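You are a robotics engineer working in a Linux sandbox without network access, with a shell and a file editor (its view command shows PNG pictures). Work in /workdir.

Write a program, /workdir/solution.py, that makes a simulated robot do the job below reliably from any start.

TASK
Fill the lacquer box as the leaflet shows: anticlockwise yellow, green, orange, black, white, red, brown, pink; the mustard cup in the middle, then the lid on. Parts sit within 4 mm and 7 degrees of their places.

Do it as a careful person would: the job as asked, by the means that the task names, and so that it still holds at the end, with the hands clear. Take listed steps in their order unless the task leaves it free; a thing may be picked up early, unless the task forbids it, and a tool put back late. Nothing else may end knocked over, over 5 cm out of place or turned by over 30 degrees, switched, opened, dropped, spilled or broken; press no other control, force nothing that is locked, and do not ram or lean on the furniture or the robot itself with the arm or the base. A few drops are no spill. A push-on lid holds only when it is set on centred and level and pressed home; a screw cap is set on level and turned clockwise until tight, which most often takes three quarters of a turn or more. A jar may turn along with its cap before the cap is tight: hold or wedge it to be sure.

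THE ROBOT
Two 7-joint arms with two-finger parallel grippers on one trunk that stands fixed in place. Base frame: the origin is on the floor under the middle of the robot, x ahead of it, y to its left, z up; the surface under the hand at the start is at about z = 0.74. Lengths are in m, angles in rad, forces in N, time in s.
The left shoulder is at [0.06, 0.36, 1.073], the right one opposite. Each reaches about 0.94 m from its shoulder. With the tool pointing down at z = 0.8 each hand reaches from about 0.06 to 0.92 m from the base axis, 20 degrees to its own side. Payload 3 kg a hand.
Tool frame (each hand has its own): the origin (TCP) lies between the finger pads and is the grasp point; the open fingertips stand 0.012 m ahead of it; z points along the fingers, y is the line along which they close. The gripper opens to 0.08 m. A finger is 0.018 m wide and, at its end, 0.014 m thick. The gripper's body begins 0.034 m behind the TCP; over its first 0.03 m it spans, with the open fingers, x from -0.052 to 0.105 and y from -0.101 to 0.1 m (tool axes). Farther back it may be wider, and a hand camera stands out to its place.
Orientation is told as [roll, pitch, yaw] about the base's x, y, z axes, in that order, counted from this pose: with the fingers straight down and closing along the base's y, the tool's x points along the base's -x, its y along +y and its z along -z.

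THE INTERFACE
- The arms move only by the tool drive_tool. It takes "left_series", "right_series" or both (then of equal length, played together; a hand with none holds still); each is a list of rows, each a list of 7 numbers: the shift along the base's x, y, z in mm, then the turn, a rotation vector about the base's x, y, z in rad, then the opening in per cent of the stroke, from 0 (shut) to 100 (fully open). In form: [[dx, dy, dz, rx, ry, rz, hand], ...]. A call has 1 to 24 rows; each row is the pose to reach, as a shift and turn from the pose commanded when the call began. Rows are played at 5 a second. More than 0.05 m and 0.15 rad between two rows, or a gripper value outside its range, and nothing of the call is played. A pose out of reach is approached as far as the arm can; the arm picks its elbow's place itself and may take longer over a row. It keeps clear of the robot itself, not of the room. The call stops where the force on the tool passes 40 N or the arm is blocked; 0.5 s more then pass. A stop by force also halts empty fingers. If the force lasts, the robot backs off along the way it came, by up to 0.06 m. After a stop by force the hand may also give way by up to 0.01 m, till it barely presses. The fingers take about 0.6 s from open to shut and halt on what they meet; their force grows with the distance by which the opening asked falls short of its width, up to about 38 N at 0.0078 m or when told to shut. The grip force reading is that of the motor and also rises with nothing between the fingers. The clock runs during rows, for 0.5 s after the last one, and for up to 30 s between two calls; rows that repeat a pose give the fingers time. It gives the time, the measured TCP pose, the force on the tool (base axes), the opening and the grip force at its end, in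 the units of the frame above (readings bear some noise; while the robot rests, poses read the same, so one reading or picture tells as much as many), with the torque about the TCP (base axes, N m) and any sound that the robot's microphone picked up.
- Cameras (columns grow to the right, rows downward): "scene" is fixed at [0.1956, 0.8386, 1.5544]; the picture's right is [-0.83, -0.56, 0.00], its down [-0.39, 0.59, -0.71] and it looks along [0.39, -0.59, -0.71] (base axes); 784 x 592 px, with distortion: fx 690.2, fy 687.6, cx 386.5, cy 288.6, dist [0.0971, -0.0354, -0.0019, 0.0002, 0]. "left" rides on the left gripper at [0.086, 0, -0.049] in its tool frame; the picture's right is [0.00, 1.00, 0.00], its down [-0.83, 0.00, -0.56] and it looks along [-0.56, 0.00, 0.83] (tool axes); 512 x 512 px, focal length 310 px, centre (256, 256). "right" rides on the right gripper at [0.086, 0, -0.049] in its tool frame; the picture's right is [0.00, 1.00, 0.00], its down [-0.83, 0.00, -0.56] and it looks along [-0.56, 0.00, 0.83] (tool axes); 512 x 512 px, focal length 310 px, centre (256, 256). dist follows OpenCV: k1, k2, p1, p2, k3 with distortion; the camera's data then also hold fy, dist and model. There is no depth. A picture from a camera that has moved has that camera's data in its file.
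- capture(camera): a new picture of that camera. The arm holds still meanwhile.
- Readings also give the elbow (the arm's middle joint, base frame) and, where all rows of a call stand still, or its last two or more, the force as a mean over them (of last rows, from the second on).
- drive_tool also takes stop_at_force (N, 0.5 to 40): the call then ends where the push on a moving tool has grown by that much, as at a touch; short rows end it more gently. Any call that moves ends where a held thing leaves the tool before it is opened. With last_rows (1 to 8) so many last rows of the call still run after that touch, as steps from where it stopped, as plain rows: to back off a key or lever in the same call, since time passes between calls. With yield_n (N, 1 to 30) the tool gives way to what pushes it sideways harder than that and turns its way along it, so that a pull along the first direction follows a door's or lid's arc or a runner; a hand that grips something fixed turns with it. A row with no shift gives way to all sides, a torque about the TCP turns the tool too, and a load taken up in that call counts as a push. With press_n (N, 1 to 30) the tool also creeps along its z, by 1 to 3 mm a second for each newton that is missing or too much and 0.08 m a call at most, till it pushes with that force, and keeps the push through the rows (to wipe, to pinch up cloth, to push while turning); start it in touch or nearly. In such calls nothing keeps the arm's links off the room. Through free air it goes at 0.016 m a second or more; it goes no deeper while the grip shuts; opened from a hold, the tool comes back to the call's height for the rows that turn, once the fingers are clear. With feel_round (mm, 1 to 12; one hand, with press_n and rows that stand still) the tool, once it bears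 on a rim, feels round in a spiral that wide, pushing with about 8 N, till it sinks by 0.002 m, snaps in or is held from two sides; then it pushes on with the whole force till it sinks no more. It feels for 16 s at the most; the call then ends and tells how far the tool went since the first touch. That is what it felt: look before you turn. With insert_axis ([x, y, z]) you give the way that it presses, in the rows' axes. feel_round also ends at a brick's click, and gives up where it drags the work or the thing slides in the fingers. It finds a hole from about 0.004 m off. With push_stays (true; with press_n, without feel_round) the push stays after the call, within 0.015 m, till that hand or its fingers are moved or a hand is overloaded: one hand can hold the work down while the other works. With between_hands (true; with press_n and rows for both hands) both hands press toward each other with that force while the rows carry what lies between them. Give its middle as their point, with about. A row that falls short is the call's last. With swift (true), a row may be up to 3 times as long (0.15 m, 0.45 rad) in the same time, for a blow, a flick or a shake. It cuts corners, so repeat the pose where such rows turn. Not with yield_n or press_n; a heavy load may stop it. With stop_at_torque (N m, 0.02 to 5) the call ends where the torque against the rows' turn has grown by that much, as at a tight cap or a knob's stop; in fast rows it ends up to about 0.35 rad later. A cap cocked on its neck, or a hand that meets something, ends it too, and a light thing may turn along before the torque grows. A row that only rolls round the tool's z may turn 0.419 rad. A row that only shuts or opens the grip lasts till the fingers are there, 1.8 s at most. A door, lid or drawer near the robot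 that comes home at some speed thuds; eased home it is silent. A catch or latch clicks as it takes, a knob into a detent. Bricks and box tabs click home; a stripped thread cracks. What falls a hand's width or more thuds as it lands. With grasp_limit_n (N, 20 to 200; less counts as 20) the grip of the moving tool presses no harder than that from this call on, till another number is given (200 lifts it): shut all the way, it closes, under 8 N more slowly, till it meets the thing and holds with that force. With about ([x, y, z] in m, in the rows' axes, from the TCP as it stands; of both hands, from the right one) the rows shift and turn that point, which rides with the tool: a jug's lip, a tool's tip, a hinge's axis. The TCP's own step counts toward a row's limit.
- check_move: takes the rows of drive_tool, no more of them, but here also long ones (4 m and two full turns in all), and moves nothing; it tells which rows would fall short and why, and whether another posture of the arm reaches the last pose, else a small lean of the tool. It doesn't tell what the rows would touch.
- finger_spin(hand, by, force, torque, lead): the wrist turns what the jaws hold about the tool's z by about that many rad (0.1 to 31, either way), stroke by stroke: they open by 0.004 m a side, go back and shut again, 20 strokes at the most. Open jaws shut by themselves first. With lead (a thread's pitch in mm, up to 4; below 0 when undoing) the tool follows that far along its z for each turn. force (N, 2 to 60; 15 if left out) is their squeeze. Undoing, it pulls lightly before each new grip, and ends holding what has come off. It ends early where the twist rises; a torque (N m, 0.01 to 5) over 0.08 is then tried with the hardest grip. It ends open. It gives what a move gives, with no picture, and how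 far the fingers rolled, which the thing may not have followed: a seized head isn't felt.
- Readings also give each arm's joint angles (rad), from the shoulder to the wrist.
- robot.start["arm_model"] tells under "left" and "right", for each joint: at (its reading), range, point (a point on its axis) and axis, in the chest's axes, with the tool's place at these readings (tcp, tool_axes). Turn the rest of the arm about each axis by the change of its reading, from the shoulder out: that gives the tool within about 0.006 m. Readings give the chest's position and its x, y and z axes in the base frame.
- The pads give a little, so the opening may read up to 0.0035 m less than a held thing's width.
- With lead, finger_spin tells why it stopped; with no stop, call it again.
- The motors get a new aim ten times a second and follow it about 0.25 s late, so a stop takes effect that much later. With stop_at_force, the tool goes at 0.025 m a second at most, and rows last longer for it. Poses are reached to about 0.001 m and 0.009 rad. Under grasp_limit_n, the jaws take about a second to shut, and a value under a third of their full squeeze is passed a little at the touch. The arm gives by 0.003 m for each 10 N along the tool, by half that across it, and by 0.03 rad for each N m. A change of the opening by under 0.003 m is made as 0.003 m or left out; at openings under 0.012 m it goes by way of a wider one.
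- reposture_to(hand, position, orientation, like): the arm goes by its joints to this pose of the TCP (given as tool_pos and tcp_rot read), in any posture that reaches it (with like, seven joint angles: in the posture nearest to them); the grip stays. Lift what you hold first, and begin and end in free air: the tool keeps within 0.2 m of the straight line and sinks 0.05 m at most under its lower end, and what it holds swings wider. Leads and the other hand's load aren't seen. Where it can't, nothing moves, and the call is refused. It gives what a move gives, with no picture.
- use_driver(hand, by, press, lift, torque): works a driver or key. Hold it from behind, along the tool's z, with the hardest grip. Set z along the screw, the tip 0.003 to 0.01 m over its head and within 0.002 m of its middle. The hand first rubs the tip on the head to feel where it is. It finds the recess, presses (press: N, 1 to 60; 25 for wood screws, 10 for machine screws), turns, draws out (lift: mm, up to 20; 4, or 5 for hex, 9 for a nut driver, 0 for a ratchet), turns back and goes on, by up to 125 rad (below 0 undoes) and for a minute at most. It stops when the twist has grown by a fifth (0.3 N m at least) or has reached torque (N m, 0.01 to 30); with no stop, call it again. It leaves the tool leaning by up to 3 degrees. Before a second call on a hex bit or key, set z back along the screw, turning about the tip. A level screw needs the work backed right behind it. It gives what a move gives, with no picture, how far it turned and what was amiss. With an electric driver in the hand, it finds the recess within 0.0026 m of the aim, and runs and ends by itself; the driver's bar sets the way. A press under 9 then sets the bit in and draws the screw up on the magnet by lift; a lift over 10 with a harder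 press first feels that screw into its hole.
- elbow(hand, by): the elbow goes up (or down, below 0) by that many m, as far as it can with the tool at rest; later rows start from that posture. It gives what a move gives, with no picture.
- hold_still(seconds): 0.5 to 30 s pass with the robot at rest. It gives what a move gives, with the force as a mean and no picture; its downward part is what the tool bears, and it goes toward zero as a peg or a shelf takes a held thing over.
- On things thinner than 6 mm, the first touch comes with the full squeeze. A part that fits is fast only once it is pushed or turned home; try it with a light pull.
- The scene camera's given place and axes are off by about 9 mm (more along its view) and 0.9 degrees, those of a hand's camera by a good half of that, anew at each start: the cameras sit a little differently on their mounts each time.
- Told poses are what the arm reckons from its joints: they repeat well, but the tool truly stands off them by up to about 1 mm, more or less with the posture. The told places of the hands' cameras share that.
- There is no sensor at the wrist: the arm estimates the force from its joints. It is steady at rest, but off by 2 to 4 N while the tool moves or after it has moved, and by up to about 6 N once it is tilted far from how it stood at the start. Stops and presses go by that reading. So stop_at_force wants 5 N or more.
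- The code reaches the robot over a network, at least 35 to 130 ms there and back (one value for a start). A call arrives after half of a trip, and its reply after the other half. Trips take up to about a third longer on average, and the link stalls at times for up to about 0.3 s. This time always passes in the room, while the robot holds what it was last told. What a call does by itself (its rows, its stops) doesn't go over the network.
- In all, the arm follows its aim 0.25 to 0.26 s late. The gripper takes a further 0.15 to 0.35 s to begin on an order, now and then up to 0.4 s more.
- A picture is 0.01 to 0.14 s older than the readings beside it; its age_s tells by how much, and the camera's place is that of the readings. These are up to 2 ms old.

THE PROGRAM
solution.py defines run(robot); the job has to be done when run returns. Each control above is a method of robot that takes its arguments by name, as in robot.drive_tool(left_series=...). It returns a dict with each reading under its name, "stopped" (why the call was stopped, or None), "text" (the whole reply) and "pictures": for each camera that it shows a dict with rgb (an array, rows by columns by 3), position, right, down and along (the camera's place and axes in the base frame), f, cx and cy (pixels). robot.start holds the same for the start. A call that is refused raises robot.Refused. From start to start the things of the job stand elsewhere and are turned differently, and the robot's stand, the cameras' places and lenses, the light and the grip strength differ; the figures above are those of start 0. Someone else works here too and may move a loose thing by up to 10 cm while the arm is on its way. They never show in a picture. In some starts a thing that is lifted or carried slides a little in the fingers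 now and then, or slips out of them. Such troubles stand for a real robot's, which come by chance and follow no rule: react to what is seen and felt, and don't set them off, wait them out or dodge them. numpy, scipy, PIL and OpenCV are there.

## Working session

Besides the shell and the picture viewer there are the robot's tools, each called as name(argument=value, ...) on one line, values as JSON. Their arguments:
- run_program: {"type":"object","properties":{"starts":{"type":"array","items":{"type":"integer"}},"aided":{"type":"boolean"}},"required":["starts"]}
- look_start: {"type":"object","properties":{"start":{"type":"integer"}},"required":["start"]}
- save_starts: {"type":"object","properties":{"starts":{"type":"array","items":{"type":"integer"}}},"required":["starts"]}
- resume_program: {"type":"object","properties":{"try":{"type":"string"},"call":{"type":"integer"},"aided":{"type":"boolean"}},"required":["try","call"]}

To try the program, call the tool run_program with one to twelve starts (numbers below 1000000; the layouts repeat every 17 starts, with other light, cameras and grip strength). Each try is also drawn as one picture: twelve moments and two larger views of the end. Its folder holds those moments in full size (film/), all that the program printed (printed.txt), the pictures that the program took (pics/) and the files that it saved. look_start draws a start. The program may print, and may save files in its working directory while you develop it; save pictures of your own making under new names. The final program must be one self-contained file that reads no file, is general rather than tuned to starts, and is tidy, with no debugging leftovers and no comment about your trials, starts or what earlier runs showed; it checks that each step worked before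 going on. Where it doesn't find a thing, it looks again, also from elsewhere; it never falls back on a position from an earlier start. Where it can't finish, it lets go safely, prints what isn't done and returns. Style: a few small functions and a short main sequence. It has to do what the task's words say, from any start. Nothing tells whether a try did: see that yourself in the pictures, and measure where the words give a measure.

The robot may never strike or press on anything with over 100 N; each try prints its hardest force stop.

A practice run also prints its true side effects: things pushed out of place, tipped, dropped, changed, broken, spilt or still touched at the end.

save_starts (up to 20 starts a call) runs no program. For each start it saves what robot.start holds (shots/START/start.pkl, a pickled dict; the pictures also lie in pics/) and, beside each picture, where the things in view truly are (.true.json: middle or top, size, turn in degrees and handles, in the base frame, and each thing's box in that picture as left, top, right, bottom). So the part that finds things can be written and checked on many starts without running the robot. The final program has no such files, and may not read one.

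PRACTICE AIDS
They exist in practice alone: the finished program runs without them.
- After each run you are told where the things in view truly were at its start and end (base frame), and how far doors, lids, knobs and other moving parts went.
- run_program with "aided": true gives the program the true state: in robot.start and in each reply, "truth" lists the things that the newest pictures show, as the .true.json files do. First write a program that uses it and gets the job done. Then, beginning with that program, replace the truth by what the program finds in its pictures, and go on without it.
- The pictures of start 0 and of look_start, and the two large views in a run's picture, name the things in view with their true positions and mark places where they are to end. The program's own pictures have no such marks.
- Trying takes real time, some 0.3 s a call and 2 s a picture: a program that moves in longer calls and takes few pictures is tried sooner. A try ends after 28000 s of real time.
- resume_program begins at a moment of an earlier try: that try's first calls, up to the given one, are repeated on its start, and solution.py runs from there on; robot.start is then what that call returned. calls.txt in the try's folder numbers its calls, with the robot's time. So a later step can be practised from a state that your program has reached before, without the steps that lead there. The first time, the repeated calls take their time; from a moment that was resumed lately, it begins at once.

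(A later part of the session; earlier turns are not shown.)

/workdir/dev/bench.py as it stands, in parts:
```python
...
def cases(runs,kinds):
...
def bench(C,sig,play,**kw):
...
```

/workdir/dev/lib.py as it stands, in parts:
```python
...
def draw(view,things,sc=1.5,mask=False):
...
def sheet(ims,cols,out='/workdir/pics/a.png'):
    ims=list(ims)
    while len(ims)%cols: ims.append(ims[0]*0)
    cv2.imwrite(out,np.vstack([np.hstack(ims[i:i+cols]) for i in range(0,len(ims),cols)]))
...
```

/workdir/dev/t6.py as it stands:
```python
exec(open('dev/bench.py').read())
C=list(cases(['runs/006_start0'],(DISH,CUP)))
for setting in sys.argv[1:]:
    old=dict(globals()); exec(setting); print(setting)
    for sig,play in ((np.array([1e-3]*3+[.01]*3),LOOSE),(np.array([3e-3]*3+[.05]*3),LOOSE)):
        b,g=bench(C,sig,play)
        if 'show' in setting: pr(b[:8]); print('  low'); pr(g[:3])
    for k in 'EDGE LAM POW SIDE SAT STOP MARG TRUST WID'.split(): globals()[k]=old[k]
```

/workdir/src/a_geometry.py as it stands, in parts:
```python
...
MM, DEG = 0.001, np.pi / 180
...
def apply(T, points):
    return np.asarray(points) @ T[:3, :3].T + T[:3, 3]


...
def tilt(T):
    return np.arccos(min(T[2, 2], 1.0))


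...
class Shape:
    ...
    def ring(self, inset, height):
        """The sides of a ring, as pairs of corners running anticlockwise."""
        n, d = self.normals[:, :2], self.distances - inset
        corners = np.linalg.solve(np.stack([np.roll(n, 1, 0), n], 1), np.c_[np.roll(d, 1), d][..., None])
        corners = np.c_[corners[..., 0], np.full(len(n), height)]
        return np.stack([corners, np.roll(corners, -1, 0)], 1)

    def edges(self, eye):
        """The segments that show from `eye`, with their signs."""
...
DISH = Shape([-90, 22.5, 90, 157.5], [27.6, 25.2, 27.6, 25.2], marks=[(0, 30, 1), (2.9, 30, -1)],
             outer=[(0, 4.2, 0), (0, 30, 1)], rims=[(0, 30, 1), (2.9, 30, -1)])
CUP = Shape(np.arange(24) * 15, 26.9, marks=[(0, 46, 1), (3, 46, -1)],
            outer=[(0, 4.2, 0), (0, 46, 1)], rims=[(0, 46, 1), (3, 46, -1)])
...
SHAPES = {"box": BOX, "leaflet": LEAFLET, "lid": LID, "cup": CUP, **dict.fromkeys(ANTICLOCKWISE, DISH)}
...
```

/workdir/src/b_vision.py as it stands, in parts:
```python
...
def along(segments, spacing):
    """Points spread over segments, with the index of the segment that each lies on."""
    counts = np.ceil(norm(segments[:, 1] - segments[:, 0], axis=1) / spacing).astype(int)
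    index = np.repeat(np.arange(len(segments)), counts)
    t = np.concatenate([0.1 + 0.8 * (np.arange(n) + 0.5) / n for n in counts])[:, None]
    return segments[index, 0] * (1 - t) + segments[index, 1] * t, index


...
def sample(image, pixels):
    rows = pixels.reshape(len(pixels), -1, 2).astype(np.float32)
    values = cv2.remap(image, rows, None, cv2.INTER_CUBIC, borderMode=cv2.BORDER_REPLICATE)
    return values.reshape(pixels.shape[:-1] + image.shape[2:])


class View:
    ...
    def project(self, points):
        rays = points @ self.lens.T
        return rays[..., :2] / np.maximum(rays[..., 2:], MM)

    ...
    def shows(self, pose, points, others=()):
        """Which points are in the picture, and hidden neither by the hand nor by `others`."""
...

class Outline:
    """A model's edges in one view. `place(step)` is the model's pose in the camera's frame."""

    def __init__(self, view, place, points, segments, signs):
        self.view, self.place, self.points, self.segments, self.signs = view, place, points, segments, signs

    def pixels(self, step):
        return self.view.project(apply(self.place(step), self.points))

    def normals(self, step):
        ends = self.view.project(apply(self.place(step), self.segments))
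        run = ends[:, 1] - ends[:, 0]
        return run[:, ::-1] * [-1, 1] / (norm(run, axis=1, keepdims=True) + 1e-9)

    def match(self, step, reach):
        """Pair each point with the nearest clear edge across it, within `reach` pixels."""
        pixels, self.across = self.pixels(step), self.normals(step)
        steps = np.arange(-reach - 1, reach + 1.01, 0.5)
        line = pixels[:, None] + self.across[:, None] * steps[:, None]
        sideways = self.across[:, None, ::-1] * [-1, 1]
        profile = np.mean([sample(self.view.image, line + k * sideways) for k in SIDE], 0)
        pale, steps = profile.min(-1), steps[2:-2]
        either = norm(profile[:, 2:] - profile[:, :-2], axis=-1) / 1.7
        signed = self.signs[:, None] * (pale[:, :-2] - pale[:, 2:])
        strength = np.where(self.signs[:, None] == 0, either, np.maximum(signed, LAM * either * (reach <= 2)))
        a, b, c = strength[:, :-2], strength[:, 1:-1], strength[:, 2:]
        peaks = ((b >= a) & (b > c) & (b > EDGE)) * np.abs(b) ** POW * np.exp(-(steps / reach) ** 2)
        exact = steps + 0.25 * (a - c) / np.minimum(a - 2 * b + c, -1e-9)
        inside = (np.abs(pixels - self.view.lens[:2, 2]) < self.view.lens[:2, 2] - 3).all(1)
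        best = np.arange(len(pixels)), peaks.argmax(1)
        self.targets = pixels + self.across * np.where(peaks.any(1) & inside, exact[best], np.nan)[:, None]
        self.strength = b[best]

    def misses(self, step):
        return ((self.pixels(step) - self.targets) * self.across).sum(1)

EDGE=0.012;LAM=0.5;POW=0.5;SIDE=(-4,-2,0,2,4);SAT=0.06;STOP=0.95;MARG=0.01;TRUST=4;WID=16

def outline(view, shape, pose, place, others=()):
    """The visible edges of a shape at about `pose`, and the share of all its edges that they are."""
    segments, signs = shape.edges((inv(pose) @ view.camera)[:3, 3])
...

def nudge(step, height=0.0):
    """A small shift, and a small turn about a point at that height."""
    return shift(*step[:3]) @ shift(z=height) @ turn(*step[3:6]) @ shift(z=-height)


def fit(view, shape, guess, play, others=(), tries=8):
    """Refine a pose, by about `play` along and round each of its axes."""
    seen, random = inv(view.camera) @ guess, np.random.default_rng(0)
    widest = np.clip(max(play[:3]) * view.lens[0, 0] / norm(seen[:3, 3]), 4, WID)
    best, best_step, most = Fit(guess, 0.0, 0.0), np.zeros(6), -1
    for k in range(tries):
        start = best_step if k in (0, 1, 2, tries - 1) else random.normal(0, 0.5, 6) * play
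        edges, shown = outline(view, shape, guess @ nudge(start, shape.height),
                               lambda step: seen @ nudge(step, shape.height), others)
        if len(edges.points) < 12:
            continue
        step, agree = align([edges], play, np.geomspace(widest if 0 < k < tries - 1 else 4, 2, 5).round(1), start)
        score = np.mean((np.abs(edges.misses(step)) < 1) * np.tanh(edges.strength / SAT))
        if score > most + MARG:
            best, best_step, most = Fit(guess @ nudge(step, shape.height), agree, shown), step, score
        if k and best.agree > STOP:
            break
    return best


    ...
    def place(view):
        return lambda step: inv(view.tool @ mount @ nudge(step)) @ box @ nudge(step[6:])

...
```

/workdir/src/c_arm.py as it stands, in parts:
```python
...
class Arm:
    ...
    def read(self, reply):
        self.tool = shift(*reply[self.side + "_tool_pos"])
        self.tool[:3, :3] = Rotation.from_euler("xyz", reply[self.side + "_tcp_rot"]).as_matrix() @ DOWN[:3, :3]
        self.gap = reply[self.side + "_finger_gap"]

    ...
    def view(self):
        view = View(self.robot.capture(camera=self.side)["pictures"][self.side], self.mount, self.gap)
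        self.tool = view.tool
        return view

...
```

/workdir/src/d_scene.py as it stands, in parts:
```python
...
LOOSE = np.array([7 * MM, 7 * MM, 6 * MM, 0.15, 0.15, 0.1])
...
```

```bash
cd /workdir; python3 - <<'E'
s=open('src/b_vision.py').read()
a=s.index('class Outline:'); b=s.index('def nudge(')
s=s[:a]+'''class Outline:
    """A model's edges in one view. `place(step)` is the model's pose in the camera's frame."""

    def __init__(self, view, place, points, segments, signs):
        self.view, self.place, self.points, self.segments, self.signs = view, place, points, segments, signs
        run = segments[:, 1] - segments[:, 0]
        self.part = ((points - segments[:, 0]) * run).sum(1) / (run * run).sum(1)
        sides = np.c_[run / norm(run, axis=1, keepdims=True), segments[:, 0, 2] / 0.1].round(2) + 0.0
        self.side = np.unique(sides, axis=0, return_inverse=True)[1].ravel()

    def pixels(self, step):
        return self.view.project(apply(self.place(step), self.points))

    def normals(self, step):
        ends = self.view.project(apply(self.place(step), self.segments))
        run = ends[:, 1] - ends[:, 0]
        return run[:, ::-1] * [-1, 1] / (norm(run, axis=1, keepdims=True) + 1e-9)

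    def strengths(self, pixels, steps):
        """How clear an edge of the expected kind is at each of the steps across each point."""
        line = pixels[:, None] + self.across[:, None] * np.r_[steps[0] - 0.5, steps, steps[-1] + 0.5][:, None]
        sideways = self.across[:, None, ::-1] * [-1, 1]
        profile = np.mean([sample(self.view.image, line + k * sideways) for k in SIDE], 0)
        pale, signs = profile.min(-1), self.signs[:, None]
        either = norm(profile[:, 2:] - profile[:, :-2], axis=-1) / 1.7
        return np.where(signs == 0, either, np.maximum(signs * (pale[:, :-2] - pale[:, 2:]), LAM * either * (steps[-1] < 3)))

    def straight(self, strength, steps):
        """For each point, the offset of the straight line that best suits its whole side."""
        support = np.tanh(cv2.dilate(strength.clip(0), np.ones((1, 3))) / SAT).astype(np.float32)
        ends = np.array(list(product(steps[::2], repeat=2)))
        lines = ends @ [1 - self.part, self.part]
        votes = support[np.arange(len(support)), (2 * (lines - steps[0])).round().astype(int)]
        votes = votes @ (self.side[:, None] == np.unique(self.side)) * (1 - BIAS * np.mean((ends / steps[0]) ** 2, 1, keepdims=True))
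        return lines[votes.argmax(0)[self.side], np.arange(len(support))]

    def match(self, step, reach):
        """Pair each point with an edge across it, within `reach` pixels."""
        pixels, self.across = self.pixels(step), self.normals(step)
        steps = np.arange(-reach - 0.5, reach + 0.6, 0.5)
        strength = self.strengths(pixels, steps)
        expected = self.straight(strength, steps)[:, None] if reach > 2 else 0
        a, b, c, steps = strength[:, :-2], strength[:, 1:-1], strength[:, 2:], steps[1:-1]
        peaks = ((b >= a) & (b > c) & (b > EDGE) & (np.abs(steps - expected) < 2.1)) * b * np.exp(-(steps - expected) ** 2 / 3)
        exact = steps + 0.25 * (a - c) / np.minimum(a - 2 * b + c, -1e-9)
        inside = (np.abs(pixels - self.view.lens[:2, 2]) < self.view.lens[:2, 2] - 3).all(1)
        best = np.arange(len(pixels)), peaks.argmax(1)
        self.targets = pixels + self.across * np.where(peaks.any(1) & inside, exact[best], np.nan)[:, None]
        self.weights = np.tanh(b[best] / SAT)

    def misses(self, step):
        return ((self.pixels(step) - self.targets) * self.across).sum(1)

EDGE=0.012;LAM=0.5;SIDE=(-3,-1,1,3);SAT=0.08;STOP=0.95;MARG=0.01;TRUST=4;WID=24;BIAS=0.3;SC=1.5

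def outline(view, shape, pose, place, others=()):
    """The visible edges of a shape at about `pose`, and the share of all its edges that they are."""
    segments, signs = shape.edges((inv(pose) @ view.camera)[:3, 3])
    points, index = along(segments, shape.distances.max() / 8)
    shown = view.shows(pose, points, others)
    return Outline(view, place, points[shown], segments[index[shown]], signs[index[shown]]), shown.mean()


def align(outlines, play, reaches=(6, 4, 3, 2, 2), start=0.0):
    """The step, within about `play`, that lays the outlines on their pictures; and the share that agrees."""
    def misses(step):
        return np.concatenate([o.misses(step) for o in outlines])

    step, prior = start + np.zeros(len(play)), 1 / np.square(play)
    for reach in reaches:
        for o in outlines:
            o.match(step, reach)
        miss = misses(step)
        slope = np.array([(misses(step + 1e-6 * e) - miss) / 1e-6 for e in np.eye(len(step))]).T
        found, change = np.isfinite(miss), 0 * step
        miss, slope, weights = miss[found], slope[found], np.concatenate([o.weights for o in outlines])[found]
        for scale in np.geomspace(SC * reach, max(reach / 4, 0.8), 6):
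            weighed = TRUST * min(1, (3 / reach) ** 2) * slope.T * weights / (1 + ((miss + slope @ change) / scale) ** 2) ** 2
            change = -np.linalg.solve(weighed @ slope + np.diag(prior), weighed @ miss + prior * step)
        step = step + change
    return step, np.mean(np.abs(misses(step)) < 1)


'''+s[b:]
s=s.replace("np.tanh(edges.strength / SAT)","edges.weights").replace("np.geomspace(widest if 0 < k < tries - 1 else 4, 2, 5).round(1)","[*np.geomspace(widest if 0 < k < tries - 1 else 4, 3, 3).round(), 2, 2]")
open('src/b_vision.py','w').write(s)
E
sed -i "s/'EDGE LAM POW SIDE SAT STOP MARG TRUST WID'/'EDGE LAM SIDE SAT STOP MARG TRUST WID BIAS SC'/" dev/t6.py
export OMP_NUM_THREADS=1; (python3 dev/t6.py 'show=1' 'BIAS=.1' 'BIAS=.5'  > /tmp/o1 &) ; python3 dev/t6.py 'SAT=.15' 'STOP=2' 'WID=32'; sleep 2; cat /tmp/o1
```

```text
SAT=.15
n 135 bad 13 t 0.04 | xy [0.86 1.75] z [-1.16 -0.22  0.94] tilt [0.43 1.42] q good [0.79 0.82 0.9  1.  ]
n 135 bad 19 t 0.05 | xy [0.89 2.49] z [-1.29 -0.22  0.91] tilt [0.43 2.32] q good [0.79 0.81 0.88 1.  ]
STOP=2
n 135 bad 11 t 0.10 | xy [0.81 1.67] z [-1.05 -0.22  0.89] tilt [0.42 1.34] q good [0.79 0.84 0.89 1.  ]
n 135 bad 26 t 0.10 | xy [0.92 2.87] z [-1.3  -0.21  0.99] tilt [0.48 4.08] q good [0.77 0.83 0.9  1.  ]
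WID=32
n 135 bad 10 t 0.04 | xy [0.81 1.72] z [-1.05 -0.22  0.89] tilt [0.42 1.3 ] q good [0.79 0.84 0.89 1.  ]
n 135 bad 25 t 0.05 | xy [0.92 2.79] z [-1.3  -0.22  0.91] tilt [0.48 4.08] q good [0.77 0.83 0.9  1.  ]
show=1
n 135 bad 10 t 0.04 | xy [0.81 1.72] z [-1.05 -0.22  0.89] tilt [0.42 1.3 ] q good [0.79 0.84 0.89 1.  ]
    [ 2.41 -3.25  7.82  0.21  1.    1.  ] 6_start0 11 orange 0.0794
    [ 3.41 -5.33  7.52  4.59  0.81  0.67] 6_start0 42 yellow 0.0547
    [ 3.39 -5.35  2.85  0.97  0.92  0.78] 6_start0 61 orange 0.0547
    [0.75 4.25 0.88 0.33 1.   0.95] 6_start0 78 white 0.0797
    [ 1.99 -3.66  2.16  1.1   0.89  0.67] 6_start0 81 brown 0.0547
    [ 2.9  -3.59  1.6   0.45  0.87  0.84] 6_start0 82 brown 0.0547
    [2.58 0.57 0.49 0.43 0.91 0.47] 6_start0 101 white 0.0547
    [2.86 0.34 0.2  0.18 0.98 0.48] 6_start0 107 white 0.0547
  low
    [ 1.44 -1.43  0.48  0.25  0.79  0.58] 6_start0 128 white 0.053
    [ 0.55 -0.26  0.49  0.78  0.83  0.58] 6_start0 95 yellow 0.0547
    [ 0.78 -0.08  0.36  0.73  0.83  0.62] 6_start0 107 brown 0.0547
n 135 bad 25 t 0.05 | xy [0.92 2.79] z [-1.3  -0.22  0.91] tilt [0.48 4.08] q good [0.77 0.83 0.9  1.  ]
    [ 12.88 -15.68  24.68   1.45   0.92   1.  ] 6_start0 10 pink 0.0794
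    [ 2.39 -3.25  7.75  0.2   1.    1.  ] 6_start0 11 orange 0.0794
    [ 3.13 -3.11  6.31  0.73  1.    1.  ] 6_start0 16 yellow 0.0794
    [ 2.69 -0.54  4.25  1.12  0.81  1.  ] 6_start0 25 yellow 0.0708
    [ 2.88 -0.64  4.32  1.22  0.8   1.  ] 6_start0 28 yellow 0.0708
    [ 3.37 -4.29  2.91  1.4   0.86  0.82] 6_start0 29 yellow 0.0547
    [1.79 0.42 4.32 1.19 0.83 0.53] 6_start0 48 yellow 0.0547
    [1.27 0.3  4.04 0.8  0.82 0.66] 6_start0 55 yellow 0.0547
  low
    [ 1.68 -2.46  1.63  0.54  0.77  0.76] 6_start0 118 pink 0.0547
    [ 1.3  -1.25  0.26  0.18  0.8   0.59] 6_start0 128 white 0.053
    [ 0.62 -0.31  0.54  0.87  0.83  0.79] 6_start0 111 brown 0.0547
BIAS=.1
n 135 bad 12 t 0.04 | xy [0.84 1.74] z [-1.14 -0.23  0.96] tilt [0.44 1.63] q good [0.78 0.84 0.88 1.  ]
n 135 bad 23 t 0.05 | xy [0.92 2.79] z [-1.3  -0.25  0.95] tilt [0.48 3.06] q good [0.76 0.83 0.9  1.  ]
BIAS=.5
n 135 bad 9 t 0.04 | xy [0.8  1.65] z [-1.07 -0.22  0.89] tilt [0.42 1.3 ] q good [0.79 0.83 0.9  1.  ]
n 135 bad 27 t 0.05 | xy [0.9  2.91] z [-1.34 -0.22  0.95] tilt [0.49 3.52] q good [0.77 0.83 0.94 1.  ]
```

```bash
cd /workdir; cat >> dev/bench.py <<'E'
def viewbad(C,sig,play,n=8,only=None):
    rng=np.random.default_rng(1); ims=[]
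    for run,k,nm,v,T,oth,gap in C:
        sh=SHAPES[nm]; g=T@nudge(rng.normal(0,1,6)*sig,sh.height)
        if only and k not in only: continue
        f=fit(v,sh,g,play,oth); D=inv(T)@f.pose; e=apply(D,[0,0,sh.height/2])-[0,0,sh.height/2]
        if (norm(e[:2])>.0022 or abs(e[2])>.003 or tilt(D)>3*DEG) and len(ims)<n:
            c=v.pixels(f.pose,[0,0,sh.height*.6]); r=min(max(np.abs(v.pixels(f.pose,sh.ring(0,sh.height)[:,0])-c).max()*1.15,40),220); sc=250/r
            im=draw(v,[(sh,f.pose)],sc); im=cv2.getRectSubPix(im,(500,500),tuple(map(float,(511.5-c)*sc))); cv2.putText(im,f'{run[-6:]} {k} {nm} q{f.agree:.2f}',(4,16),0,.6,(255,0,255),2); ims.append(im)
    sheet(ims,4)
E
python3 - <<'E'
exec(open('dev/bench.py').read())
C=list(cases(['runs/006_start0'],(DISH,CUP)))
viewbad(C,np.array([3e-3]*3+[.05]*3),LOOSE,12)
E
```

```text
(no output)
```

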